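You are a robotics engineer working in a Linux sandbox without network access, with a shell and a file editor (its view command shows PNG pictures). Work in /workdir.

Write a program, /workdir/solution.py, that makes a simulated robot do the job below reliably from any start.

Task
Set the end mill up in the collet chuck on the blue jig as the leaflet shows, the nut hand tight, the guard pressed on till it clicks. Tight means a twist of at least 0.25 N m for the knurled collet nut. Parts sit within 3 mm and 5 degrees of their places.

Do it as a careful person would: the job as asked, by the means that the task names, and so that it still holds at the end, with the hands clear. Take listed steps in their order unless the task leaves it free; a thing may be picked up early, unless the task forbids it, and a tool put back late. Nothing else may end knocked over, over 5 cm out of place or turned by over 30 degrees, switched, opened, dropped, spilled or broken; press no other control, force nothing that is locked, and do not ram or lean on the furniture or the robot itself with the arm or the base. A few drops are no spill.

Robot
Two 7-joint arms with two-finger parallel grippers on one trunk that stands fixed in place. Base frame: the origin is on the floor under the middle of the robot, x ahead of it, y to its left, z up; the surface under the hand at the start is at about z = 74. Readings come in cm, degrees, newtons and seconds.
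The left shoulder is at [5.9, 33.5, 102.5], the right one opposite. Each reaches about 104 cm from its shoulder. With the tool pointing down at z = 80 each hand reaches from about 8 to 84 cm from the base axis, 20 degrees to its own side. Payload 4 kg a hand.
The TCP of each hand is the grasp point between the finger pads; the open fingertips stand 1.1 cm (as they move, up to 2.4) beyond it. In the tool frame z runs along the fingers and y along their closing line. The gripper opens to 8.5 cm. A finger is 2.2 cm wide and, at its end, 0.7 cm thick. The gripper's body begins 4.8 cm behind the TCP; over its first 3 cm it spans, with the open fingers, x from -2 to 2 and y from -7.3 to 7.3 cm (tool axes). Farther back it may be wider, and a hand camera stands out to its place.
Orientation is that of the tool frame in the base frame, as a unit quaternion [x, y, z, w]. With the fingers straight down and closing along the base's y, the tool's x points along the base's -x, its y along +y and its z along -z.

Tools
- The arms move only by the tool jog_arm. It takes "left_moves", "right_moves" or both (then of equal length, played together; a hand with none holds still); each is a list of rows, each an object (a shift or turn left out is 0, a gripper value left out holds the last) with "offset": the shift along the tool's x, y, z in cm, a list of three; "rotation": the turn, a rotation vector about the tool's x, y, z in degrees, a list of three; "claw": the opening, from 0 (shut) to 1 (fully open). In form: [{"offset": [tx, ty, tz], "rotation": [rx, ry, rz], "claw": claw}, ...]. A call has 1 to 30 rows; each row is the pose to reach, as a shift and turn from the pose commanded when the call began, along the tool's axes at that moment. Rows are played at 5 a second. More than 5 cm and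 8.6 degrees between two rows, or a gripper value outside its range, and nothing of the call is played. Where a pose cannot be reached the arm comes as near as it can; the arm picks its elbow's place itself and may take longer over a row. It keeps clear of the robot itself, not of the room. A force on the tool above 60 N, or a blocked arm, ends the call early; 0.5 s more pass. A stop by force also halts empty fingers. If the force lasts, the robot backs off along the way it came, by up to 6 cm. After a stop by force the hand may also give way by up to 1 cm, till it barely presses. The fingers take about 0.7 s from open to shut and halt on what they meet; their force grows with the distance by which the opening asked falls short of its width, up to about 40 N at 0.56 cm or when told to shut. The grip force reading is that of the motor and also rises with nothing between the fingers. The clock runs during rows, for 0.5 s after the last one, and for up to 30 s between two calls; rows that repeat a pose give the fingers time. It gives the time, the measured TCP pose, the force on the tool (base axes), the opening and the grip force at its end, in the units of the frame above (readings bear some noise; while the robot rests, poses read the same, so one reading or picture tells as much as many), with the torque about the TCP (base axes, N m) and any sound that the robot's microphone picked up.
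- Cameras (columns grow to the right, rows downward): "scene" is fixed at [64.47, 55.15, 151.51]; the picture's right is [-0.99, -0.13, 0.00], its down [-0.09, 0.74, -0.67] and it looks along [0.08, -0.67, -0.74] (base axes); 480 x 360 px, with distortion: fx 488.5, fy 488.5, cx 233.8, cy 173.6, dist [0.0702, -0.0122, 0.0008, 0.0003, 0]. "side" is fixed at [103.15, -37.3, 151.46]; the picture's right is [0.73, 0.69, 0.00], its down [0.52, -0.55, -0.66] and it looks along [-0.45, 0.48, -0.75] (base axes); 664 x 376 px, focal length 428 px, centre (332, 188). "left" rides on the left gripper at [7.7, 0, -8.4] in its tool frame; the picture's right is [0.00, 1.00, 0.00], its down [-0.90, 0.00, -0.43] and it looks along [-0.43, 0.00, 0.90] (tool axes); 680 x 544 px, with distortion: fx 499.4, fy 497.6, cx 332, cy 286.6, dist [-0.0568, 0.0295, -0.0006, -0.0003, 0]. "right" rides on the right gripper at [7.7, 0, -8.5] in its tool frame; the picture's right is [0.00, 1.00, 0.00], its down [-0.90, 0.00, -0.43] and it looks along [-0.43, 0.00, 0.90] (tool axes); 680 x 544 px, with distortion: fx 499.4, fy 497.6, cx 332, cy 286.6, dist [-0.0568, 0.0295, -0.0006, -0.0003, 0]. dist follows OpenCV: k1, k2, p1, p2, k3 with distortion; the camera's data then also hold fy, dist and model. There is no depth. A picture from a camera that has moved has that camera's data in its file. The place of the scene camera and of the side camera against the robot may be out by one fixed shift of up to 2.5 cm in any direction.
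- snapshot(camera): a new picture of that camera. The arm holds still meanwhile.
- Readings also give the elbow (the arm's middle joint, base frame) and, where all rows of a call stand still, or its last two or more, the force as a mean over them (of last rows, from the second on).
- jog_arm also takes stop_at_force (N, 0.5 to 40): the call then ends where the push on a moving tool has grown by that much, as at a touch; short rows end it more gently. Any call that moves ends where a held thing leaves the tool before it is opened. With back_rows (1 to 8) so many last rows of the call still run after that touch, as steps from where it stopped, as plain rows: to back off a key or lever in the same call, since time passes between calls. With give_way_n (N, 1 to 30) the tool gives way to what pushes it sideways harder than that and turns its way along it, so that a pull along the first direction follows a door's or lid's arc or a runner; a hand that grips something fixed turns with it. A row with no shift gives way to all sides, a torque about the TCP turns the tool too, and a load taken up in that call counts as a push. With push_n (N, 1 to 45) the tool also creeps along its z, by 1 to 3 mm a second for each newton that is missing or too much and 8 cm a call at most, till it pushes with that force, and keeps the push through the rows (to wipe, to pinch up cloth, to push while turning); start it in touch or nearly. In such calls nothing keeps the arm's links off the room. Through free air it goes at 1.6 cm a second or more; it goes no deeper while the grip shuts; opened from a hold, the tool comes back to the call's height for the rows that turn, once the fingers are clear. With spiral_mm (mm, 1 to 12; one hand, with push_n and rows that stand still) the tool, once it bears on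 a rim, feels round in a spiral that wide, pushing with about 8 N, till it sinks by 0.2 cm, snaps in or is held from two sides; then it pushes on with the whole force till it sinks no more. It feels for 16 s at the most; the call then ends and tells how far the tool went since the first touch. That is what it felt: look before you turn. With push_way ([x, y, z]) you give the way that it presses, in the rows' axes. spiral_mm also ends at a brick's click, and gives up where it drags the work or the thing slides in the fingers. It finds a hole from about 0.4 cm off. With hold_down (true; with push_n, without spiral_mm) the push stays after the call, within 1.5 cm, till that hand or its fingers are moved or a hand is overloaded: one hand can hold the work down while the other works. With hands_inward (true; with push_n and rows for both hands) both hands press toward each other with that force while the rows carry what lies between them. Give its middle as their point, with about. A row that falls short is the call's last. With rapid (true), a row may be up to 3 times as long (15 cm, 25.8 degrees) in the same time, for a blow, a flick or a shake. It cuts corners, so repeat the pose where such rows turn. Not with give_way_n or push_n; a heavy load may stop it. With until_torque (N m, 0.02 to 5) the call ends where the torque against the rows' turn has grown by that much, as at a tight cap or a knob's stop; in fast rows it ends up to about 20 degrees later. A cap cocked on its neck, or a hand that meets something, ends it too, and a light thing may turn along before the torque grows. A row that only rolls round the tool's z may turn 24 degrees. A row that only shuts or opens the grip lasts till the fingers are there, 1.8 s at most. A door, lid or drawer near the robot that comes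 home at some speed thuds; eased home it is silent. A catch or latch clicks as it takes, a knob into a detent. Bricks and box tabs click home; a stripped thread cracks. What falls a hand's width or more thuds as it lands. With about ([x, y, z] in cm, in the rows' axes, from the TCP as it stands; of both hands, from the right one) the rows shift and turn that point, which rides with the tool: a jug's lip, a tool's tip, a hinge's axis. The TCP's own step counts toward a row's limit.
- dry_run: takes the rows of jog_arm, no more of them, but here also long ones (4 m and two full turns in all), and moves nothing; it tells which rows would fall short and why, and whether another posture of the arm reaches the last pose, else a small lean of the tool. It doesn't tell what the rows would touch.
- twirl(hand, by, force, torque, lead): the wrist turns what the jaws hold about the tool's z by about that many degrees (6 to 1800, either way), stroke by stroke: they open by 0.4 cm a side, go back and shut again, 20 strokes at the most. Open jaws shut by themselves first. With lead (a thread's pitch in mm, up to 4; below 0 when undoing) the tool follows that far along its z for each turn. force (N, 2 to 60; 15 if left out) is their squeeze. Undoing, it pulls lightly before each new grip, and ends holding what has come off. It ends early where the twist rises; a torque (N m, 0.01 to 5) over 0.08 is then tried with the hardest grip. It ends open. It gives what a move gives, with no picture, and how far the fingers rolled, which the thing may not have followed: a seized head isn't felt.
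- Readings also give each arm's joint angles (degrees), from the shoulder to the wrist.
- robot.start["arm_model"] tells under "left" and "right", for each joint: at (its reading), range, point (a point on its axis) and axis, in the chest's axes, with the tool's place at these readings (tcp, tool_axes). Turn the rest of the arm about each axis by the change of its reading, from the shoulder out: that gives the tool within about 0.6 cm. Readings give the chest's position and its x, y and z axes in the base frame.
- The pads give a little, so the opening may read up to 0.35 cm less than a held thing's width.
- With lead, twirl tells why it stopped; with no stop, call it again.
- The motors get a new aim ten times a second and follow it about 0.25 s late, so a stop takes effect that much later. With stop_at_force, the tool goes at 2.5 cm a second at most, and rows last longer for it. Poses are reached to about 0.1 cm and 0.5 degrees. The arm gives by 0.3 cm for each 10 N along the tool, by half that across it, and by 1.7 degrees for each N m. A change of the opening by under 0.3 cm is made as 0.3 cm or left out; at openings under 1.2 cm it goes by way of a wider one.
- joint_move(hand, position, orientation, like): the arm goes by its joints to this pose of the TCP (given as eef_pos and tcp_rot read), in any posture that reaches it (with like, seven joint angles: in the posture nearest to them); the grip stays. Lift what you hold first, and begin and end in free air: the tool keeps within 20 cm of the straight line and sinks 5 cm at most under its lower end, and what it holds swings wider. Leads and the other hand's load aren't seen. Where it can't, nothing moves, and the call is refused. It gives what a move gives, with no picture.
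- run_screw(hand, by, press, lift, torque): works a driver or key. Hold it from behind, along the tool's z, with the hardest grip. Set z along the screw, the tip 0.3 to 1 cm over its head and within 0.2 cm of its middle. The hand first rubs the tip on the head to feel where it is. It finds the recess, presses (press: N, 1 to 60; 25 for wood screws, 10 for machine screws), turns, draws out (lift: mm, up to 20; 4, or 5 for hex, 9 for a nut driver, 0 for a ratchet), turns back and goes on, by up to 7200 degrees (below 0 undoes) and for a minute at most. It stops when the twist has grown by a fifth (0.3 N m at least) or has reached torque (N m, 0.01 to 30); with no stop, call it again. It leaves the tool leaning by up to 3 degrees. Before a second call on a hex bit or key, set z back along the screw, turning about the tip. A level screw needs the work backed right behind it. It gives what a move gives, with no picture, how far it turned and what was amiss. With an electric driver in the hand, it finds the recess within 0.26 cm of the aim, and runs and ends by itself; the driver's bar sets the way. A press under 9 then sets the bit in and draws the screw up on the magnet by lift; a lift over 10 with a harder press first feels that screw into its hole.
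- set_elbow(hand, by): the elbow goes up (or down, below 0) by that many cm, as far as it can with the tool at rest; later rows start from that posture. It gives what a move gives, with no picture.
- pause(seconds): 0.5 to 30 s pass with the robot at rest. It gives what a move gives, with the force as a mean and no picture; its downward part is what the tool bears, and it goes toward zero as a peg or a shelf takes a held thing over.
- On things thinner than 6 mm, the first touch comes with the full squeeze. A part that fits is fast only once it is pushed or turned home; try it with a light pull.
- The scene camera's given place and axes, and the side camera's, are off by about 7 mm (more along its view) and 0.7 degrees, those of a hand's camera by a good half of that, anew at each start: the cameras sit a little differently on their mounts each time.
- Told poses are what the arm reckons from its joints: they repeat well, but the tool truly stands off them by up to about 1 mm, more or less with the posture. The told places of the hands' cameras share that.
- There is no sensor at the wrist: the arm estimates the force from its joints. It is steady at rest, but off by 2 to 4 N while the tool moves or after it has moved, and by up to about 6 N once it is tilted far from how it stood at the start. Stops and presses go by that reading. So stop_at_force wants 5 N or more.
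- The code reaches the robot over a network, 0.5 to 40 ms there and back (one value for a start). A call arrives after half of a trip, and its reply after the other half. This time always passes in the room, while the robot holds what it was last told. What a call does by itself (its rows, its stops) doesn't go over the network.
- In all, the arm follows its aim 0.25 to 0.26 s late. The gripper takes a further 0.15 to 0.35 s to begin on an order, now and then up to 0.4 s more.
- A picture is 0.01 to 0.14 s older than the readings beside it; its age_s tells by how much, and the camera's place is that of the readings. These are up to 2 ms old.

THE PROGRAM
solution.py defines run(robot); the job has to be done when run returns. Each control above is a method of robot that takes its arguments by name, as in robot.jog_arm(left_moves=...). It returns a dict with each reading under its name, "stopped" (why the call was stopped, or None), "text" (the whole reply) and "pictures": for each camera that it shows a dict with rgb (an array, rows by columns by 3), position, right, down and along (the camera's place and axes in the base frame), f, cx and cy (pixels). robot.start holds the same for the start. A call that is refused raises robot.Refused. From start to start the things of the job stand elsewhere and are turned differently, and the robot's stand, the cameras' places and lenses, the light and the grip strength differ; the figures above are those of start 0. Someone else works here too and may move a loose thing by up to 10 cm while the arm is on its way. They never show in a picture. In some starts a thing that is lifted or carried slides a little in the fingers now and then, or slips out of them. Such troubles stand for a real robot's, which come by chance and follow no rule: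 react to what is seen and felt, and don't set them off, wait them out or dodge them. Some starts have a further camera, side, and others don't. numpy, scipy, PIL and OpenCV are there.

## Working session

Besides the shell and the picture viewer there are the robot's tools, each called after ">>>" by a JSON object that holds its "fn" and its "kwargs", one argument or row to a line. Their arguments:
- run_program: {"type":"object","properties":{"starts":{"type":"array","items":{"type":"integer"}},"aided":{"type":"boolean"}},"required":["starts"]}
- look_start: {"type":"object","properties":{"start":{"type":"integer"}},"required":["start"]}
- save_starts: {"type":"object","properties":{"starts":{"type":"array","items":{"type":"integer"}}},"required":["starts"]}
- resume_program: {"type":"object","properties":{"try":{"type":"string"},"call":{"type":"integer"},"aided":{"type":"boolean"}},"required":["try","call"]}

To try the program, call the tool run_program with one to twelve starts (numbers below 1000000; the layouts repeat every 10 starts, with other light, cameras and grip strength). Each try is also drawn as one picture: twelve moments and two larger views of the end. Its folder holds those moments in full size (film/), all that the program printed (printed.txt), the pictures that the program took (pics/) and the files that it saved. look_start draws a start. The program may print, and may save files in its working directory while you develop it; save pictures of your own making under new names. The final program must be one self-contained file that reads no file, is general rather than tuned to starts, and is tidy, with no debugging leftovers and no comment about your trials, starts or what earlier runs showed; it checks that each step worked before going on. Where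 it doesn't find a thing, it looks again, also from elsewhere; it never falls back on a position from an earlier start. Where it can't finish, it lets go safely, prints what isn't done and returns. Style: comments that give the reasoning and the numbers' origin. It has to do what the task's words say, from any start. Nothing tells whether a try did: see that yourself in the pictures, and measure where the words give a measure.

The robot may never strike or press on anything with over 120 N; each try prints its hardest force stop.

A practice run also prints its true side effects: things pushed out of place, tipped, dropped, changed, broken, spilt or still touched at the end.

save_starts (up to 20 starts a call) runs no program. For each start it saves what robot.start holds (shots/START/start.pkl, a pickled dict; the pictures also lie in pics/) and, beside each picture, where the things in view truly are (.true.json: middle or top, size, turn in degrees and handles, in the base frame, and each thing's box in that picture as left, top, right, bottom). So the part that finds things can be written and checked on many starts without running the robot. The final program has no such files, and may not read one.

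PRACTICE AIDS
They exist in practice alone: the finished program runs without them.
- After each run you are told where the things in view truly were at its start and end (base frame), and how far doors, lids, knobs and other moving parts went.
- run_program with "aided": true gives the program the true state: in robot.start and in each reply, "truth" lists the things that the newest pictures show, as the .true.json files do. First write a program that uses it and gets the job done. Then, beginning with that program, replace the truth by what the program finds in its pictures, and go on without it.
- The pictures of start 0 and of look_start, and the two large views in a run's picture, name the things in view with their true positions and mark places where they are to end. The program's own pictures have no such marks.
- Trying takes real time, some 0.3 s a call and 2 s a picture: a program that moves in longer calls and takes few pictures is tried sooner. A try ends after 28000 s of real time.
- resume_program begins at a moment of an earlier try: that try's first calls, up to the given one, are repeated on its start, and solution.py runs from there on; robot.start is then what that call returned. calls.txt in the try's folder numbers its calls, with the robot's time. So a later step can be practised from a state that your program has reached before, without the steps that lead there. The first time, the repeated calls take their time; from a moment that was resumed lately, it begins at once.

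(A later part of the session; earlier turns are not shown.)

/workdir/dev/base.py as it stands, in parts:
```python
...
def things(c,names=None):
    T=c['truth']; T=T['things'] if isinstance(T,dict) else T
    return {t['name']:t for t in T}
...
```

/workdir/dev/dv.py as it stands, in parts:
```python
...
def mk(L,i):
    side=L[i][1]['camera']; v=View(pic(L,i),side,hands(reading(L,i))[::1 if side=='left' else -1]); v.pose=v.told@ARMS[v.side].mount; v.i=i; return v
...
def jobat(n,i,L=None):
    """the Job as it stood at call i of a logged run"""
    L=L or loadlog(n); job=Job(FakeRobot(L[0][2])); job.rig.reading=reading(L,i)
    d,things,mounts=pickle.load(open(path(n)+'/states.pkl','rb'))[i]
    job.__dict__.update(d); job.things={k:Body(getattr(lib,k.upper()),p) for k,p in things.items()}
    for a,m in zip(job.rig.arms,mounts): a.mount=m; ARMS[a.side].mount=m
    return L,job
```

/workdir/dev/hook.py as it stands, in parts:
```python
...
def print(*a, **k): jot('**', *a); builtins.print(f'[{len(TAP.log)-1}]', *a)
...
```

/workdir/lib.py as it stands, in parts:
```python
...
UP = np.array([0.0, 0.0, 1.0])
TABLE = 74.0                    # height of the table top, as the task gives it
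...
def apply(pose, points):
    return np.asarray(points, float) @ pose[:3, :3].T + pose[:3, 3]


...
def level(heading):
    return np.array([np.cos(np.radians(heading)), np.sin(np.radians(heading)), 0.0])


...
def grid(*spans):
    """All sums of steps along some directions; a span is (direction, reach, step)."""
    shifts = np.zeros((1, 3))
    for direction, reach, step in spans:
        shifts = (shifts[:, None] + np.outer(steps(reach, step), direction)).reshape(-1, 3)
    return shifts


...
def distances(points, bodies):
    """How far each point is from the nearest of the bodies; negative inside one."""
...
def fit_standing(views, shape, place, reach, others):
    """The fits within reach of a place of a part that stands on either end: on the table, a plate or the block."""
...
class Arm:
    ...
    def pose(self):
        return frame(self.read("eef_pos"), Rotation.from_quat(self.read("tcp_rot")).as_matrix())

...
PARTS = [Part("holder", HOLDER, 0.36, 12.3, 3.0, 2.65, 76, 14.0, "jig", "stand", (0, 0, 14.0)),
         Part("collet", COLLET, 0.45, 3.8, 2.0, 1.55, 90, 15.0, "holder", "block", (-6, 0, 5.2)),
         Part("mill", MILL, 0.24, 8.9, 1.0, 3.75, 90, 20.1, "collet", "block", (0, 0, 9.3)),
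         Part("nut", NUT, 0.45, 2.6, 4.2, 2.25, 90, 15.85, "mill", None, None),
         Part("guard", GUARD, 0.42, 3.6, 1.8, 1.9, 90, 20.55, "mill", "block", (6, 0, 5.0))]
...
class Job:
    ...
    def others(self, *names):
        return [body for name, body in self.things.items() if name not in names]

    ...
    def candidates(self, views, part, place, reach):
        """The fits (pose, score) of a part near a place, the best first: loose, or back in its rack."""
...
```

```bash
cd /workdir && cat > /tmp/g2.py <<'E'
from dv import *
L,job=jobat('runs/028_start22',442)
idx=[i for i in range(434,443) if L[i][0]=='snapshot']; print(idx)
V=[mk(L,i) for i in idx]; P=PARTS[4]; O=job.others()
print({k:b.pose[:3,3] for k,b in job.things.items()})
place=np.array([72.51,-19.69]); reach=2
feet = grid((level(0), reach, 0.15), (level(90), reach, 0.15)) + np.r_[place, TABLE]
for height in (0.8, 1.08, 2.6):
    d=distances(feet * (1, 1, 0) + (TABLE + height - 0.1) * UP, O); print(height,d.min(),d.max())
    feet[d < 0, 2] = TABLE + height
print(np.unique(feet[:,2],return_counts=True)); print(distances(feet+UP,O).min(),distances(feet+UP,O).max())
print([ (apply(p,P.shape.middle),p[:3,2],s) for p,s in fit_standing(V,P.shape,place,2,O)])
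print([ (apply(p,P.shape.middle),p[:3,2],s) for p,s in job.candidates(V,P,place,2)])
E
./py /tmp/g2.py; grep -n "guard" runs/028_start22/notes.txt | cut -c1-220 | head -60
```

```text
[436, 438, 442]
{'jig': array([72.98,  2.02, 73.91]), 'stand': array([61.12, 11.91, 74.06]), 'block': array([ 72.64, -16.82,  73.89]), 'holder': array([72.97,  2.  , 88.05]), 'collet': array([72.95,  1.88, 89.  ]), 'mill': array([72.99,  1.83, 94.11]), 'nut': array([72.89,  1.99, 89.39])}
0.8 -0.8067469650244874 -0.2773839340924553
1.08 -1.0867465281057633 -0.27738355573974616
2.6 0.006736637251472555 0.006746965021287021
(array([75.08]), array([729]))
-0.4132633627477902 -0.27738206935410403
[]
[(array([ 72.13, -22.68,  77.34]), array([-0.01,  0.01,  1.  ]), np.float64(0.3461769198894457)), (array([ 72.13, -22.27,  77.75]), array([ 0.09,  1.  , -0.01]), np.float64(0.33456494838382206)), (array([ 72.11, -22.76,  77.69]), array([-0.02,  0.09,  1.  ]), np.float64(0.3231225889843045)), (array([ 72.39, -20.75,  77.58]), array([ 0.09,  0.82, -0.56]), np.float64(0.2934068980193435))]
228:[416 1653s] guard measured 0.81 @[ 72.2  -22.89  78.92] yaw 0.0 axis [ 0. -0.]   T [72.3, -22.9, 77.2] -94.0 0 [75.4, 79.0]
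231:[419 1669s] guard measured 0.87 @[ 72.21 -22.95  78.93] yaw -0.0 axis [ 0. -0.]   T [72.3, -22.9, 77.2] -94.0 0 [75.4, 79.0]
232:[422 1675s] guard gap 1.80   T [72.3, -22.8, 77.2] -94.0 0 [75.4, 79.0]
234:[426 1684s] guard DROPPED 11.61 0.12   T [72.5, -19.8, 78.4] -85.0 0 [76.6, 80.2]
235:[426 1684s] guard slipped @[ 72.02 -20.36  91.28] yaw 50.1 axis [ 0.28  0.32 -0.91]   T [72.5, -19.8, 78.4] -85.0 0 [76.6, 80.2]
236:** To put the guard in place: the guard slipped out of the fingers.
238:[433 1721s] guard candidate 0.83 [ 72.51 -19.69  78.37] [-0.  0.  1.]   T [72.5, -19.8, 78.4] -85.0 0 [76.6, 80.2]
239:[433 1721s] guard candidate 0.68 [ 72.48 -19.8   78.31] [ 0.  0. -1.]   T [72.5, -19.8, 78.4] -85.0 0 [76.6, 80.2]
240:[433 1721s] guard candidate 0.53 [ 72.03 -22.71  77.21] [ 0.01 -0.    1.  ]   T [72.5, -19.8, 78.4] -85.0 0 [76.6, 80.2]
243:[442 1792s] guard candidate 0.35 [ 72.13 -22.68  77.34] [-0.01  0.01  1.  ]   T [72.5, -19.8, 78.4] -85.0 0 [76.6, 80.2]
244:[442 1792s] guard candidate 0.33 [ 72.13 -22.27  77.75] [ 0.09  1.   -0.01]   T [72.5, -19.8, 78.4] -85.0 0 [76.6, 80.2]
245:[442 1792s] guard candidate 0.32 [ 72.11 -22.76  77.69] [-0.02  0.09  1.  ]   T [72.5, -19.8, 78.4] -85.0 0 [76.6, 80.2]
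247:[452 1862s] guard candidate 0.39 [ 72.48 -20.36  78.59] [-0.06  0.45  0.89]   T [72.5, -19.8, 78.4] -85.0 0 [76.6, 80.2]
248:[452 1862s] guard candidate 0.34 [ 72.03 -22.85  78.38] [-0. -0.  1.]   T [72.5, -19.8, 78.4] -85.0 0 [76.6, 80.2]
249:[452 1862s] guard candidate 0.33 [ 71.99 -22.83  78.29] [ 0.  0. -1.]   T [72.5, -19.8, 78.4] -85.0 0 [76.6, 80.2]
251:[458 1912s] guard candidate 0.83 [ 72.48 -19.79  78.42] [-0.  0.  1.]   T [72.5, -19.8, 78.4] -85.0 0 [76.6, 80.2]
252:[458 1912s] guard candidate 0.71 [ 72.47 -19.8   78.26] [ 0. -0. -1.]   T [72.5, -19.8, 78.4] -85.0 0 [76.6, 80.2]
253:[458 1912s] guard candidate 0.48 [ 72.15 -22.82  76.9 ] [-0.04 -0.64  0.76]   T [72.5, -19.8, 78.4] -85.0 0 [76.6, 80.2]
256:[464 1959s] guard candidate 0.77 [ 72.44 -19.79  78.4 ] [-0.  0.  1.]   T [72.5, -19.8, 78.4] -85.0 0 [76.6, 80.2]
257:[464 1959s] guard candidate 0.67 [ 72.42 -19.82  78.26] [-0. -0. -1.]   T [72.5, -19.8, 78.4] -85.0 0 [76.6, 80.2]
258:[464 1959s] guard candidate 0.37 [ 71.47 -23.05  76.88] [-0.49 -0.27  0.83]   T [72.5, -19.8, 78.4] -85.0 0 [76.6, 80.2]
261:[470 1999s] guard candidate 0.43 [ 72.02 -23.02  76.94] [-0.39 -0.16  0.91]   T [72.5, -19.8, 78.4] -85.0 0 [76.6, 80.2]
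262:[470 1999s] guard candidate 0.10 [ 47.18 -24.56  75.8 ] [-0.  0. -1.]   T [72.5, -19.8, 78.4] -85.0 0 [76.6, 80.2]
263:[470 1999s] guard candidate 0.10 [ 49.62 -43.7   75.8 ] [ 0. -0.  1.]   T [72.5, -19.8, 78.4] -85.0 0 [76.6, 80.2]
266:[478 2029s] guard candidate 0.63 [ 72.21 -20.99  77.19] [0.04 0.26 0.96]   T [72.5, -19.8, 78.4] -85.0 0 [76.6, 80.2]
267:[478 2029s] guard candidate 0.32 [85.47  0.74 74.95] [-0.35  0.94 -0.  ]   T [72.5, -19.8, 78.4] -85.0 0 [76.6, 80.2]
268:[478 2029s] guard candidate 0.28 [86.72 -2.55 74.91] [-0.3   0.95 -0.  ]   T [72.5, -19.8, 78.4] -85.0 0 [76.6, 80.2]
271:[490 2078s] guard candidate 0.30 [85.86  1.02 74.91] [-0.34  0.94 -0.  ]   T [72.5, -19.8, 78.4] -85.0 0 [76.6, 80.2]
272:[490 2078s] guard candidate 0.25 [86.68  0.28 74.91] [ 0.97  0.24 -0.  ]   T [72.5, -19.8, 78.4] -85.0 0 [76.6, 80.2]
273:[490 2078s] guard candidate 0.23 [87.41 -1.7  74.9 ] [0.97 0.24 0.  ]   T [72.5, -19.8, 78.4] -85.0 0 [76.6, 80.2]
276:[495 2099s] guard candidate 0.39 [62.37  7.05 74.9 ] [-0.91  0.42  0.  ]   T [72.5, -19.8, 78.4] -85.0 0 [76.6, 80.2]
277:[495 2099s] guard candidate 0.27 [63.62  7.88 74.89] [0.3  0.95 0.  ]   T [72.5, -19.8, 78.4] -85.0 0 [76.6, 80.2]
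278:[495 2099s] guard candidate 0.26 [56.08  9.91 74.9 ] [-0.97  0.26 -0.  ]   T [72.5, -19.8, 78.4] -85.0 0 [76.6, 80.2]
279:[495 2099s] guard found 0.39 @[ 72.35 -19.57  80.19] yaw 2.0 axis [-0.08  0.45  0.89] [ 72.49 -20.38  78.59] False   T [72.5, -19.8, 78.4] -85.0 0 [76.6, 80.2]
283:[500 2126s] guard measured 0.54 @[ 72.4  -19.72  80.19] yaw 4.3 axis [-0.1   0.44  0.89]   T [72.5, -19.8, 78.4] -85.0 0 [76.6, 80.2]
285:[504 2140s] guard measured 0.47 @[ 72.4  -19.78  80.18] yaw 6.6 axis [-0.11  0.44  0.89]   T [72.5, -19.8, 78.4] -85.0 0 [76.6, 80.2]
286:[507 2147s] guard gap 1.80   T [72.6, -19.8, 78.5] -84.0 6 [76.6, 80.4]
287:[512 2155s] guard held 0.39 @[ 73.09   1.89 100.41] yaw -38.8 axis [-10.2 -12.1] [73.73  2.65 96.95] expected [72.99  1.79 95.99]   T [73.4, 2.4, 98.0] -127.0 27 [96.0, 100.1]
288:[512 2158s] guard held 0.75 @[72.87  1.63 99.65] yaw -38.9 axis [-0.3  -0.35  0.89] [73.95  2.89 96.45] expected [72.99  1.79 95.99]   T [73.4, 2.4, 98.0] -127.0 27 [96.0, 100.1]
289:** To put the guard in place: the guard hangs askew in the fingers.
291:[524 2211s] guard candidate 0.82 [ 72.71 -19.75  78.38] [-0. -0.  1.]   T [72.7, -19.8, 78.4] -84.0 0 [76.6, 80.2]
292:[524 2211s] guard candidate 0.68 [ 72.67 -19.99  78.42] [ 0.  0. -1.]   T [72.7, -19.8, 78.4] -84.0 0 [76.6, 80.2]
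293:[524 2211s] guard candidate 0.50 [ 72.12 -22.83  77.44] [-0.    0.12  0.99]   T [72.7, -19.8, 78.4] -84.0 0 [76.6, 80.2]
295:[533 2271s] guard candidate 0.82 [ 72.69 -19.79  78.43] [-0.  0.  1.]   T [72.7, -19.8, 78.4] -84.0 0 [76.6, 80.2]
296:[533 2271s] guard candidate 0.69 [ 72.69 -19.81  78.28] [ 0. -0. -1.]   T [72.7, -19.8, 78.4] -84.0 0 [76.6, 80.2]
297:[533 2271s] guard candidate 0.37 [ 72.14 -22.78  77.8 ] [0.02 0.1  1.  ]   T [72.7, -19.8, 78.4] -84.0 0 [76.6, 80.2]
298:[533 2271s] guard found 0.82 @[ 72.69 -19.8   80.24] yaw 6.8 axis [-0.  0.] [ 72.69 -19.8   78.44] False   T [72.7, -19.8, 78.4] -84.0 0 [76.6, 80.2]
302:[537 2301s] guard measured 0.81 @[ 72.63 -19.8   80.23] yaw 6.8 axis [-0.  0.]   T [72.7, -19.8, 78.4] -84.0 0 [76.6, 80.2]
304:[540 2313s] guard measured 0.87 @[ 72.65 -19.87  80.2 ] yaw 3.4 axis [-0.  0.]   T [72.7, -19.8, 78.4] -84.0 0 [76.6, 80.2]
305:[543 2319s] guard gap 1.77   T [72.7, -19.7, 78.4] -84.0 0 [76.6, 80.2]
306:[547 2331s] guard held 0.81 @[73.16  1.82 99.85] yaw 9.7 axis [-0.4 -1.6] [73.19  1.92 96.26] expected [73.1   1.78 96.1 ]   T [73.1, 2.0, 98.1] -82.0 1 [96.3, 99.9]
307:[550 2347s] guard lowered @[72.97  1.85 94.64] yaw 9.7 axis [-0.1 -0.3] to go [-0.02  0.02  0.28] [2.2 0.2 3.5]   T [73.0, 2.0, 92.8] -82.0 1 [91.0, 94.6]
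308:[557 2362s] guard inspected 0.75 @[72.89  1.98 94.66] yaw 179.9 axis [-1.8 -1.8] [-0.11  0.15  0.2 ]   T [73.0, 2.0, 92.8] -82.0 0 [91.0, 94.6]
310:[563 2381s] guard pressed [ 0.12  0.05 -0.19] [-3.4 -2.3 15.2]   T [73.1, 2.0, 92.7] -82.0 1 [90.9, 94.5]
311:[570 2393s] guard inspected 0.80 @[73.02  2.   94.53] yaw 179.9 axis [-0.1 -0.4] [0.03 0.17 0.07]   T [73.0, 2.0, 92.7] -81.0 0 [90.9, 94.5]
```

```bash
cd /workdir && grep -h "\] plan" runs/026_*/notes.txt | awk '{print $4}' | sort -n | awk '{a[NR]=$1} END{print a[1],a[int(NR/2)],a[int(NR*.9)],a[NR-3],a[NR-2],a[NR-1],a[NR]}'; for r in runs/028_* runs/027* runs/024*; do echo $r; grep -h -E "\] plan|found|\*\*|nudge|DROPPED" $r/notes.txt | cut -c1-230; done
```

```text
4.08 8.37 10.29 10.55 10.60 11.01 11.04
runs/028_start21
[34 65s] plan 5.10 left 30.00 @[73.43 23.97 87.86] yaw 30.0 axis [ 0.37  0.21 -0.91] then @[72.68  2.49 87.94] yaw -60.1 axis [ 0.21 -0.37 -0.91]
[37 77s] plan 4.13 left -38.88 @[72.87 25.51 87.99] yaw -40.1 axis [ 0.33 -0.26 -0.91] then @[72.68  2.49 87.94] yaw -60.1 axis [ 0.21 -0.37 -0.91]
[48 95s] holder DROPPED 14.31 0.11   T [85.0, 37.6, 76.0] -18.0 76 [72.0, 80.0]
** To put the holder in place: the holder slipped out of the fingers.
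[76 274s] holder found 0.50 @[83.05 31.92 77.46] yaw -19.7 axis [-0.33 -0.91  0.24] [85.06 37.54 75.97] False   T [85.0, 37.6, 76.0] -18.0 76 [72.0, 80.0]
[76 275s] plan 47.24 left 40.10 @[82.88 32.49 78.34] yaw -95.8 axis [ 0.4   0.34 -0.85] then @[72.62  2.97 87.68] yaw -70.1 axis [ 0.26 -0.72 -0.64]
[80 291s] plan 46.90 left 40.05 @[82.87 32.55 78.36] yaw -95.8 axis [ 0.4   0.33 -0.85] then @[72.62  2.97 87.68] yaw -70.1 axis [ 0.26 -0.72 -0.64]
** To put the holder in place: the holder hangs askew in the fingers.
[119 438s] holder found 0.56 @[83.02 32.   77.45] yaw 160.8 axis [-0.34 -0.91  0.24] [85.12 37.59 75.96] False   T [85.1, 37.6, 76.0] -19.0 76 [72.0, 80.0]
[119 439s] plan 46.12 left 39.21 @[82.86 32.57 78.33] yaw -96.7 axis [ 0.4   0.33 -0.85] then @[72.62  2.97 87.68] yaw -70.1 axis [ 0.26 -0.72 -0.64]
[123 453s] plan 45.42 left 38.78 @[82.88 32.65 78.43] yaw -97.1 axis [ 0.41  0.33 -0.85] then @[72.62  2.97 87.68] yaw -70.1 axis [ 0.26 -0.72 -0.64]
** To put the holder in place: the holder hangs askew in the fingers.
[163 592s] holder found 0.54 @[83.02 32.01 77.42] yaw 159.9 axis [-0.35 -0.9   0.24] [85.18 37.58 75.93] False   T [85.2, 37.6, 76.0] -20.0 76 [72.0, 80.0]
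[163 593s] plan 45.56 left 38.54 @[82.86 32.59 78.3 ] yaw -97.3 axis [ 0.41  0.32 -0.85] then @[72.62  2.97 87.68] yaw -70.1 axis [ 0.26 -0.72 -0.64]
[167 606s] plan 45.51 left 37.73 @[82.85 32.67 78.37] yaw -98.2 axis [ 0.41  0.32 -0.85] then @[72.62  2.97 87.68] yaw -70.1 axis [ 0.26 -0.72 -0.64]
** To put the holder in place: the holder hangs askew in the fingers.
[204 764s] holder found 0.52 @[83.01 31.98 77.47] yaw 159.1 axis [-0.37 -0.9   0.24] [85.32 37.49 75.98] False   T [85.3, 37.5, 76.0] -21.0 76 [72.0, 80.0]
[204 764s] plan 45.73 left 37.05 @[82.87 32.56 78.36] yaw -98.8 axis [ 0.42  0.31 -0.85] then @[72.62  2.97 87.68] yaw -70.1 axis [ 0.26 -0.72 -0.64]
[208 786s] plan 47.39 left 36.13 @[82.86 32.6  78.37] yaw -99.8 axis [ 0.42  0.31 -0.85] then @[72.62  2.97 87.68] yaw -70.1 axis [ 0.26 -0.72 -0.64]
** To put the holder in place: the holder hangs askew in the fingers.
[245 1024s] holder found 0.57 @[82.97 32.02 77.46] yaw 157.3 axis [-0.39 -0.89  0.24] [85.4  37.48 75.97] False   T [85.4, 37.5, 76.0] -22.0 76 [72.0, 80.0]
[245 1025s] plan 49.19 left 35.75 @[82.84 32.61 78.34] yaw -100.1 axis [ 0.42  0.3  -0.85] then @[72.62  2.97 87.68] yaw -70.1 axis [ 0.26 -0.72 -0.64]
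[249 1049s] plan 52.56 left 35.24 @[82.83 32.64 78.37] yaw -100.6 axis [ 0.42  0.3  -0.85] then @[72.62  2.97 87.68] yaw -70.1 axis [ 0.26 -0.72 -0.64]
** To put the holder in place: the holder hangs askew in the fingers.
[285 1269s] holder found 0.53 @[84.66 27.9  77.35] yaw -108.7 axis [-0.31 -0.92  0.24] [86.56 33.56 75.86] False   T [86.6, 33.6, 75.9] -108.0 77 [72.4, 79.4]
** To put the holder in place: there is no room to take the holder.
[301 1456s] holder found 0.52 @[84.65 27.88 77.36] yaw -108.5 axis [-0.31 -0.92  0.24] [86.55 33.54 75.87] False   T [86.6, 33.6, 75.9] -108.0 77 [72.4, 79.4]
** To put the holder in place: there is no room to take the holder.
[317 1654s] holder found 0.55 @[84.64 27.92 77.3 ] yaw -109.3 axis [-0.31 -0.92  0.24] [86.56 33.57 75.81] False   T [86.6, 33.6, 75.9] -108.0 77 [72.4, 79.4]
** To put the holder in place: there is no room to take the holder.
[333 1855s] holder found 0.51 @[84.64 27.85 77.29] yaw -109.7 axis [-0.31 -0.92  0.24] [86.55 33.5  75.8 ] False   T [86.6, 33.6, 75.9] -108.0 77 [72.4, 79.4]
** To put the holder in place: there is no room to take the holder.
[349 2048s] holder found 0.54 @[84.67 27.86 77.3 ] yaw -109.0 axis [-0.31 -0.92  0.24] [86.58 33.51 75.82] False   T [86.6, 33.6, 75.9] -108.0 77 [72.4, 79.4]
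** To put the holder in place: there is no room to take the holder.
[365 2212s] holder found 0.51 @[84.66 27.86 77.35] yaw -108.0 axis [-0.31 -0.92  0.24] [86.56 33.51 75.86] False   T [86.6, 33.6, 75.9] -108.0 77 [72.4, 79.4]
** To put the holder in place: there is no room to take the holder.
[381 2367s] holder found 0.54 @[84.66 27.87 77.31] yaw -108.2 axis [-0.31 -0.92  0.24] [86.57 33.52 75.82] False   T [86.6, 33.6, 75.9] -108.0 77 [72.4, 79.4]
** Not done: put the holder in place, put the collet in place, put the mill in place, put the nut in place, tighten the nut, put the guard in place, press the guard on.
runs/028_start22
[34 65s] plan 5.46 left 30.00 @[61.05 11.36 88.11] yaw 30.0 axis [ 0.37  0.21 -0.91] then @[72.69  2.51 87.92] yaw -60.1 axis [ 0.21 -0.37 -0.91]
[37 78s] plan 4.62 left -47.51 @[61.43 12.04 87.99] yaw -48.0 axis [ 0.29 -0.31 -0.91] then @[72.69  2.51 87.92] yaw -60.1 axis [ 0.21 -0.37 -0.91]
[48 97s] holder DROPPED 14.01 0.06   T [61.2, 11.8, 81.8] -76.0 0 [75.7, 88.0]
** To put the holder in place: the holder slipped out of the fingers.
[61 178s] holder found 0.75 @[61.2  11.87 87.99] yaw -76.1 axis [-0.1 -0.1] [61.21 11.88 81.84] True   T [61.2, 11.8, 81.8] -76.0 0 [75.7, 88.0]
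[61 183s] plan 4.62 left -45.83 @[60.81 12.28 88.  ] yaw -46.1 axis [ 0.29 -0.3  -0.91] then @[72.69  2.51 87.92] yaw -60.1 axis [ 0.21 -0.37 -0.91]
[63 205s] plan 4.62 left -45.80 @[60.86 12.27 87.98] yaw -46.0 axis [ 0.3  -0.3  -0.91] then @[72.69  2.51 87.92] yaw -60.1 axis [ 0.21 -0.37 -0.91]
[84 260s] plan 11.04 right 80.00 @[ 72.89 -11.14  80.25] yaw 80.0 axis [ 0.07  0.42 -0.91] then @[72.67  1.47 90.09] yaw 59.9 axis [ 0.21  0.37 -0.91]
[90 284s] plan 11.05 right 80.01 @[ 73.34 -11.55  80.25] yaw 80.0 axis [ 0.07  0.42 -0.91] then @[72.67  1.47 90.09] yaw 59.9 axis [ 0.21  0.37 -0.91]
[101 304s] collet DROPPED 8.00 0.11   T [73.4, -9.4, 78.5] -86.0 0 [76.6, 80.4]
** To put the collet in place: the collet slipped out of the fingers.
[117 384s] collet found 0.79 @[73.36 -9.4  80.41] yaw 0.0 axis [0. 0.] [73.36 -9.4  78.51] False   T [73.4, -9.4, 78.5] -86.0 0 [76.6, 80.4]
[117 389s] plan 8.85 right 60.00 @[73.05 -9.92 81.58] yaw 60.0 axis [ 0.21  0.37 -0.91] then @[72.67  1.47 90.09] yaw 59.9 axis [ 0.21  0.37 -0.91]
[121 412s] plan 8.87 right 63.46 @[73.05 -9.99 81.57] yaw 63.5 axis [ 0.19  0.38 -0.91] then @[72.67  1.47 90.09] yaw 59.9 axis [ 0.21  0.37 -0.91]
[142 456s] plan 6.09 right 50.00 @[ 72.41 -17.3   82.2 ] yaw 50.0 axis [ 0.27  0.32 -0.91] then @[72.56  1.41 93.01] yaw 49.9 axis [ 0.27  0.32 -0.91]
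[146 469s] plan 6.09 right 49.99 @[ 72.36 -17.39  82.22] yaw 50.0 axis [ 0.27  0.32 -0.91] then @[72.56  1.41 93.01] yaw 49.9 axis [ 0.27  0.32 -0.91]
[156 486s] mill DROPPED 20.91 0.44   T [77.8, -9.4, 76.3] -107.0 114 [73.9, 78.6]
** To put the mill in place: the mill slipped out of the fingers.
[173 550s] mill found 0.61 @[88.45 -8.49 74.29] yaw -89.3 axis [ 0.35 -0.94 -0.  ] [86.91 -4.32 74.29] False   T [77.8, -9.4, 76.3] -107.0 114 [73.9, 78.6]
** To put the mill in place: there is no room to take the mill.
[200 667s] mill found 0.53 @[ 81.62 -10.45  74.46] yaw -13.5 axis [ 0.89 -0.21 -0.41] [77.67 -9.52 76.3 ] False   T [77.8, -9.4, 76.3] -107.0 114 [73.9, 78.6]
[200 669s] plan 19.79 right -13.34 @[77.18 -9.4  77.66] yaw -13.3 axis [ 0.34 -0.08 -0.94] then @[ 55.   -13.03  75.53] yaw 90.0 axis [ 0.    0.71 -0.71]
[205 690s] plan 17.97 right -12.33 @[77.17 -9.35 77.65] yaw -12.3 axis [ 0.34 -0.08 -0.94] then @[ 55.   -13.03  75.53] yaw 90.0 axis [ 0.    0.71 -0.71]
[235 821s] mill found 0.64 @[54.61 -7.69 74.53] yaw 91.7 axis [-0.03  1.    0.  ] [ 54.74 -12.14  74.53] False   T [54.7, -12.1, 74.5] 2.0 90 [73.9, 75.1]
[235 823s] plan 13.26 right 91.69 @[ 54.69 -10.34  76.67] yaw 91.7 axis [-0.  0. -1.] then @[72.58 -0.23 91.36] yaw -47.3 axis [0.17 0.98 0.  ]
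[239 849s] plan 13.23 right 89.86 @[ 54.52 -10.35  76.67] yaw 89.9 axis [ 0.  0. -1.] then @[72.58 -0.23 91.36] yaw -47.3 axis [0.17 0.98 0.  ]
[264 959s] plan 9.12 right -2.79 @[ 64.45 -18.49  76.9 ] yaw -2.8 axis [ 0.42 -0.02 -0.91] then @[72.72  1.55 90.04] yaw 59.9 axis [ 0.21  0.37 -0.91]
[267 973s] plan 9.14 right -0.01 @[ 64.5  -18.49  77.08] yaw -0.0 axis [ 0.42 -0.   -0.91] then @[72.72  1.55 90.04] yaw 59.9 axis [ 0.21  0.37 -0.91]
** To put the nut in place: the nut is no longer where it was.
[277 1000s] plan 8.58 right 5.60 @[ 60.08 -21.89  76.92] yaw 5.6 axis [ 0.42  0.04 -0.91] then @[72.72  1.55 90.04] yaw 59.9 axis [ 0.21  0.37 -0.91]
[279 1012s] plan 8.59 right 4.39 @[ 60.09 -21.92  77.08] yaw 4.4 axis [ 0.42  0.03 -0.91] then @[72.72  1.55 90.04] yaw 59.9 axis [ 0.21  0.37 -0.91]
[292 1047s] nut DROPPED 7.87 0.05   T [60.2, -17.2, 75.3] -76.0 0 [74.0, 76.6]
** To put the nut in place: the nut slipped out of the fingers.
[309 1118s] nut found 0.87 @[ 60.11 -17.24  76.59] yaw -8.4 axis [ 0. -0.] [ 60.11 -17.24  75.29] False   T [60.2, -17.2, 75.3] -76.0 0 [74.0, 76.6]
[309 1121s] plan 8.61 right 11.59 @[ 59.6  -17.34  76.87] yaw 11.6 axis [ 0.41  0.08 -0.91] then @[72.72  1.55 90.04] yaw 59.9 axis [ 0.21  0.37 -0.91]
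[313 1144s] plan 8.62 right 8.78 @[ 59.6  -17.29  76.99] yaw 8.8 axis [ 0.42  0.06 -0.91] then @[72.72  1.55 90.04] yaw 59.9 axis [ 0.21  0.37 -0.91]
[412 1636s] plan 8.53 right 50.00 @[ 71.86 -23.29  79.73] yaw 50.0 axis [ 0.27  0.32 -0.91] then @[72.6   1.37 95.29] yaw 49.9 axis [ 0.27  0.32 -0.91]
[416 1657s] plan 8.53 right 50.04 @[ 71.81 -23.36  79.76] yaw 50.0 axis [ 0.27  0.32 -0.91] then @[72.6   1.37 95.29] yaw 49.9 axis [ 0.27  0.32 -0.91]
[426 1684s] guard DROPPED 11.61 0.12   T [72.5, -19.8, 78.4] -85.0 0 [76.6, 80.2]
** To put the guard in place: the guard slipped out of the fingers.
[495 2099s] guard found 0.39 @[ 72.35 -19.57  80.19] yaw 2.0 axis [-0.08  0.45  0.89] [ 72.49 -20.38  78.59] False   T [72.5, -19.8, 78.4] -85.0 0 [76.6, 80.2]
[495 2101s] plan 7.36 right -18.48 @[ 72.28 -19.74  81.21] yaw 90.8 axis [ 0.08 -0.03 -1.  ] then @[72.6   1.37 95.29] yaw 49.9 axis [ 0.27  0.32 -0.91]
[500 2128s] plan 7.31 right -16.18 @[ 72.33 -19.89  81.2 ] yaw 93.1 axis [ 0.08 -0.02 -1.  ] then @[72.6   1.37 95.29] yaw 49.9 axis [ 0.27  0.32 -0.91]
** To put the guard in place: the guard hangs askew in the fingers.
[533 2271s] guard found 0.82 @[ 72.69 -19.8   80.24] yaw 6.8 axis [-0.  0.] [ 72.69 -19.8   78.44] False   T [72.7, -19.8, 78.4] -84.0 0 [76.6, 80.2]
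[533 2273s] plan 6.45 right 46.83 @[ 72.28 -20.24  81.07] yaw 46.8 axis [ 0.29  0.31 -0.91] then @[72.6   1.37 95.29] yaw 49.9 axis [ 0.27  0.32 -0.91]
[537 2303s] plan 6.47 right 46.83 @[ 72.22 -20.24  81.06] yaw 46.8 axis [ 0.29  0.31 -0.91] then @[72.6   1.37 95.29] yaw 49.9 axis [ 0.27  0.32 -0.91]
** Done.
runs/028_start23
[34 67s] plan 5.41 left 30.00 @[59.02  8.53 88.07] yaw 30.0 axis [ 0.37  0.21 -0.91] then @[72.72  2.57 87.93] yaw -60.0 axis [ 0.21 -0.37 -0.91]
[36 81s] plan 4.67 left -20.69 @[58.79  9.17 88.  ] yaw -20.8 axis [ 0.4  -0.15 -0.91] then @[72.72  2.57 87.93] yaw -60.0 axis [ 0.21 -0.37 -0.91]
** To put the holder in place: the holder slipped out of the fingers.
[57 170s] holder found 0.71 @[59.18  8.98 88.01] yaw -62.2 axis [-0.2 -0.1] [59.2   8.99 81.86] True   T [59.2, 8.9, 81.8] -62.0 0 [75.7, 88.0]
[57 177s] plan 4.62 left -31.91 @[58.7   9.29 88.02] yaw -32.3 axis [ 0.36 -0.22 -0.91] then @[72.72  2.57 87.93] yaw -60.0 axis [ 0.21 -0.37 -0.91]
[59 198s] plan 4.64 left -31.03 @[58.7   9.31 87.95] yaw -31.2 axis [ 0.37 -0.22 -0.9 ] then @[72.72  2.57 87.93] yaw -60.0 axis [ 0.21 -0.37 -0.91]
[80 250s] plan 10.53 right 70.00 @[ 75.51 -15.41  80.17] yaw 70.0 axis [ 0.14  0.4  -0.91] then @[72.73  1.56 90.09] yaw 60.0 axis [ 0.21  0.37 -0.91]
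[86 272s] plan 10.59 right 69.99 @[ 75.3  -15.28  80.24] yaw 70.0 axis [ 0.14  0.4  -0.91] then @[72.73  1.56 90.09] yaw 60.0 axis [ 0.21  0.37 -0.91]
[96 290s] collet DROPPED 18.33 0.19   T [75.5, -9.5, 75.0] -12.0 90 [73.8, 76.2]
** To put the collet in place: the collet slipped out of the fingers.
[112 364s] collet found 0.53 @[75.99 -7.53 74.93] yaw 77.7 axis [0.21 0.98 0.  ] [75.59 -9.39 74.93] False   T [75.5, -9.5, 75.0] -12.0 90 [73.8, 76.2]
[112 369s] plan 21.96 right 57.23 @[75.43 -9.05 77.13] yaw 82.3 axis [ 0.24  0.38 -0.89] then @[ 55.3  -16.16  77.2 ] yaw -0.0 axis [ 0.42 -0.   -0.91]
[116 387s] plan 32.41 right 37.26 @[76.04 -8.18 77.07] yaw 78.6 axis [ 0.21  0.16 -0.96] then @[71.47  0.6  88.37] yaw -140.0 axis [0.75 0.63 0.21]
[141 439s] plan 5.86 right 50.00 @[ 74.21 -21.07  82.29] yaw 50.0 axis [ 0.27  0.32 -0.91] then @[72.55  1.63 93.01] yaw 50.0 axis [ 0.27  0.32 -0.91]
[145 451s] plan 5.86 right 49.85 @[ 74.19 -21.11  82.37] yaw 50.0 axis [ 0.27  0.32 -0.91] then @[72.55  1.63 93.01] yaw 50.0 axis [ 0.27  0.32 -0.91]
[155 468s] mill DROPPED 18.13 0.05   T [85.6, -24.0, 74.5] 153.0 90 [73.9, 75.1]
** To put the mill in place: the mill slipped out of the fingers.
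[177 555s] mill found 0.55 @[ 89.95 -11.43  74.39] yaw 81.1 axis [0.15 0.99 0.  ] [ 89.29 -15.83  74.39] False   T [85.6, -24.0, 74.5] 153.0 90 [73.9, 75.1]
** To put the mill in place: there is no room to take the mill.
[193 632s] mill found 0.57 @[ 87.63 -19.95  74.46] yaw -115.0 axis [ 0.46  0.89 -0.  ] [ 85.6  -23.91  74.46] False   T [85.6, -24.0, 74.5] 153.0 90 [73.9, 75.1]
** To put the mill in place: there is no room to take the mill.
[209 737s] mill found 0.56 @[ 87.63 -20.01  74.47] yaw 62.7 axis [0.46 0.89 0.  ] [ 85.58 -23.95  74.47] False   T [85.6, -24.0, 74.5] 153.0 90 [73.9, 75.1]
** To put the mill in place: there is no room to take the mill.
[237 945s] mill found 0.44 @[ 95.63 -29.74  74.48] yaw 174.1 axis [ 1.   -0.08  0.  ] [ 91.2  -29.38  74.48] False   T [85.6, -24.0, 74.5] 153.0 90 [73.9, 75.1]
** To put the mill in place: there is no room to take the mill.
[254 1080s] mill found 0.44 @[ 95.55 -30.52  74.5 ] yaw 170.0 axis [ 0.99 -0.17  0.  ] [ 91.16 -29.76  74.5 ] False   T [85.6, -24.0, 74.5] 153.0 90 [73.9, 75.1]
** To put the mill in place: there is no room to take the mill.
[270 1203s] mill found 0.58 @[ 87.58 -19.93  74.59] yaw -115.1 axis [ 0.43  0.9  -0.  ] [ 85.64 -23.94  74.59] False   T [85.6, -24.0, 74.5] 153.0 90 [73.9, 75.1]
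** To put the mill in place: there is no room to take the mill.
[286 1337s] mill found 0.57 @[ 87.69 -19.97  74.5 ] yaw 62.2 axis [0.46 0.89 0.  ] [ 85.63 -23.92  74.5 ] False   T [85.6, -24.0, 74.5] 153.0 90 [73.9, 75.1]
** To put the mill in place: there is no room to take the mill.
[302 1479s] mill found 0.66 @[ 87.67 -19.93  74.35] yaw -8.1 axis [0.46 0.89 0.  ] [ 85.63 -23.88  74.35] False   T [85.6, -24.0, 74.5] 153.0 90 [73.9, 75.1]
** To put the mill in place: there is no room to take the mill.
[318 1613s] mill found 0.74 @[68.5  -3.53 74.32] yaw -18.0 axis [-1.   -0.01 -0.  ] [72.95 -3.49 74.32] False   T [85.6, -24.0, 74.5] 153.0 90 [73.9, 75.1]
** To put the mill in place: there is no room to take the mill.
[345 1777s] mill found 0.39 @[54.23  3.31 75.16] yaw 3.6 axis [-1.   -0.06  0.01] [58.67  3.59 75.13] False   T [85.6, -24.0, 74.5] 153.0 90 [73.9, 75.1]
[345 1788s] mill nudge @[55.68  5.67 77.6 ] yaw 30.0 axis [ 0.22  0.13 -0.97] @[58.43  0.91 77.6 ] yaw 30.0 axis [ 0.22  0.13 -0.97]   T [85.6, -24.0, 74.5] 153.0 90 [73.9, 75.1]
[369 1925s] mill found 0.41 @[65.11  3.55 74.43] yaw -159.6 axis [ 0.99  0.15 -0.  ] [60.71  2.89 74.43] False   T [85.6, -24.0, 74.5] 153.0 90 [73.9, 75.1]
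** To put the mill in place: there is no room to take the mill.
[386 2023s] mill found 0.45 @[59.1   2.94 74.64] yaw 1.2 axis [-0.99 -0.15  0.  ] [63.5   3.62 74.64] False   T [85.6, -24.0, 74.5] 153.0 90 [73.9, 75.1]
** To put the mill in place: there is no room to take the mill.
[402 2115s] mill found 0.50 @[55.82  2.27 74.39] yaw 154.4 axis [-0.99 -0.15 -0.  ] [60.22  2.92 74.39] False   T [85.6, -24.0, 74.5] 153.0 90 [73.9, 75.1]
** Not done: put the mill in place, put the nut in place, tighten the nut, put the guard in place, press the guard on.
runs/027_start20
[15 182s] collet found 0.56 @[66.92 -8.43 75.01] yaw 34.5 axis [-0.86 -0.52  0.  ] [68.54 -7.45 75.01] False   T [68.5, -7.4, 75.0] -59.0 90 [73.6, 76.4]
[15 194s] collet nudge @[64.19 -7.19 77.01] yaw 0.0 axis [ 0.26  0.   -0.97] @[67.64 -6.58 77.01] yaw 0.0 axis [ 0.26  0.   -0.97]   T [68.5, -7.4, 75.0] -59.0 90 [73.6, 76.4]
[40 268s] collet found 0.59 @[72.41 -5.69 74.97] yaw 43.6 axis [0.73 0.69 0.  ] [71.03 -7.   74.97] False   T [70.9, -6.9, 75.0] -47.0 90 [73.6, 76.4]
[40 269s] plan 39.87 right 82.60 @[72.18 -6.24 77.07] yaw 41.2 axis [ 0.03  0.27 -0.96] then @[71.39  0.73 88.39] yaw -140.1 axis [0.75 0.63 0.21]
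[46 289s] plan 19.68 right 45.71 @[70.79 -7.6  76.88] yaw 45.7 axis [ 0.3   0.3  -0.91] then @[ 54.4  -18.    76.91] yaw -0.0 axis [ 0.42 -0.   -0.91]
[78 346s] collet found 0.64 @[ 53.31 -18.07  74.95] yaw 170.7 axis [-1.  0.  0.] [ 55.21 -18.08  74.95] False   T [55.1, -18.1, 75.0] -90.0 90 [73.6, 76.4]
[78 352s] plan 10.79 right -0.22 @[ 53.27 -18.07  76.82] yaw 179.8 axis [ 0.21 -0.   -0.98] then @[72.76  0.15 88.98] yaw 79.9 axis [ 0.17  0.96 -0.21]
[82 369s] plan 11.02 right -0.46 @[ 53.27 -18.11  76.82] yaw 179.5 axis [ 0.21 -0.   -0.98] then @[72.76  0.12 88.98] yaw 79.9 axis [ 0.17  0.96 -0.21]
[104 418s] plan 5.88 right 50.00 @[ 69.04 -18.34  82.23] yaw 50.0 axis [ 0.27  0.32 -0.91] then @[72.72  1.48 93.03] yaw 49.9 axis [ 0.27  0.32 -0.91]
[108 428s] plan 5.89 right 50.00 @[ 69.02 -18.24  82.19] yaw 50.0 axis [ 0.27  0.32 -0.91] then @[72.72  1.48 93.03] yaw 49.9 axis [ 0.27  0.32 -0.91]
[127 459s] plan 8.75 right 12.81 @[59.2  -6.53 76.91] yaw 12.8 axis [ 0.41  0.09 -0.91] then @[72.83  1.54 90.06] yaw 59.9 axis [ 0.21  0.37 -0.91]
[130 469s] plan 8.74 right 5.60 @[59.2  -6.5  77.08] yaw 5.6 axis [ 0.42  0.04 -0.91] then @[72.83  1.54 90.06] yaw 59.9 axis [ 0.21  0.37 -0.91]
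** To put the nut in place: the nut slipped out of the fingers.
[156 520s] nut found 0.86 @[64.81  4.1  76.66] yaw -5.6 axis [0. 0.] [64.82  4.09 75.36] False   T [64.8, 4.1, 75.3] -170.0 0 [74.0, 76.6]
[156 523s] plan 10.56 left -5.61 @[64.3   4.15 76.94] yaw -5.6 axis [ 0.42 -0.04 -0.91] then @[72.92  2.46 90.06] yaw -70.1 axis [ 0.14 -0.4  -0.91]
[163 542s] plan 10.49 left -5.61 @[64.27  4.12 77.02] yaw -5.6 axis [ 0.42 -0.04 -0.91] then @[72.92  2.46 90.06] yaw -70.1 axis [ 0.14 -0.4  -0.91]
[258 741s] plan 8.61 right 50.00 @[ 69.95 -24.22  79.8 ] yaw 50.0 axis [ 0.27  0.32 -0.91] then @[72.65  1.49 95.32] yaw 49.9 axis [ 0.27  0.32 -0.91]
[262 750s] plan 8.62 right 50.01 @[ 69.87 -24.23  79.76] yaw 50.0 axis [ 0.27  0.32 -0.91] then @[72.65  1.49 95.32] yaw 49.9 axis [ 0.27  0.32 -0.91]
** Done.
runs/024_start6
[16 146s] collet found 0.67 @[ 71.44 -22.68  78.03] yaw 82.1 axis [-0.17 -0.94  0.3 ] [ 71.77 -20.9   77.46] False   T [71.7, -20.9, 77.5] -28.0 73 [75.6, 79.4]
[16 149s] plan 22.25 right -100.44 @[ 71.51 -22.31  79.37] yaw -100.4 axis [-0.02 -0.09 -1.  ] then @[72.79  0.61 89.06] yaw 80.0 axis [ 0.17  0.96 -0.21]
[21 165s] plan 22.65 right -100.37 @[ 71.46 -22.26  79.35] yaw -100.4 axis [-0.02 -0.09 -1.  ] then @[72.79  0.61 89.06] yaw 80.0 axis [ 0.17  0.96 -0.21]
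[44 216s] plan 5.80 right 40.00 @[ 71.72 -26.39  82.21] yaw 40.0 axis [ 0.32  0.27 -0.91] then @[72.58  1.46 93.12] yaw 50.0 axis [ 0.27  0.32 -0.91]
[48 225s] plan 5.81 right 39.76 @[ 71.66 -26.41  82.17] yaw 40.1 axis [ 0.32  0.27 -0.91] then @[72.58  1.46 93.12] yaw 50.0 axis [ 0.27  0.32 -0.91]
[67 257s] plan 8.52 right 10.00 @[ 63.03 -18.2   76.93] yaw 10.0 axis [ 0.42  0.07 -0.91] then @[72.78  1.54 90.15] yaw 60.0 axis [ 0.21  0.37 -0.91]
[70 265s] plan 8.54 right 7.18 @[ 63.04 -18.17  77.09] yaw 7.2 axis [ 0.42  0.05 -0.91] then @[72.78  1.54 90.15] yaw 60.0 axis [ 0.21  0.37 -0.91]
[165 458s] plan 8.78 right 40.00 @[ 71.93 -32.35  79.68] yaw 40.0 axis [ 0.32  0.27 -0.91] then @[72.54  1.55 95.4 ] yaw 50.0 axis [ 0.27  0.32 -0.91]
[169 468s] plan 8.79 right 40.00 @[ 71.91 -32.37  79.71] yaw 40.0 axis [ 0.32  0.27 -0.91] then @[72.54  1.55 95.4 ] yaw 50.0 axis [ 0.27  0.32 -0.91]
** Done.
```

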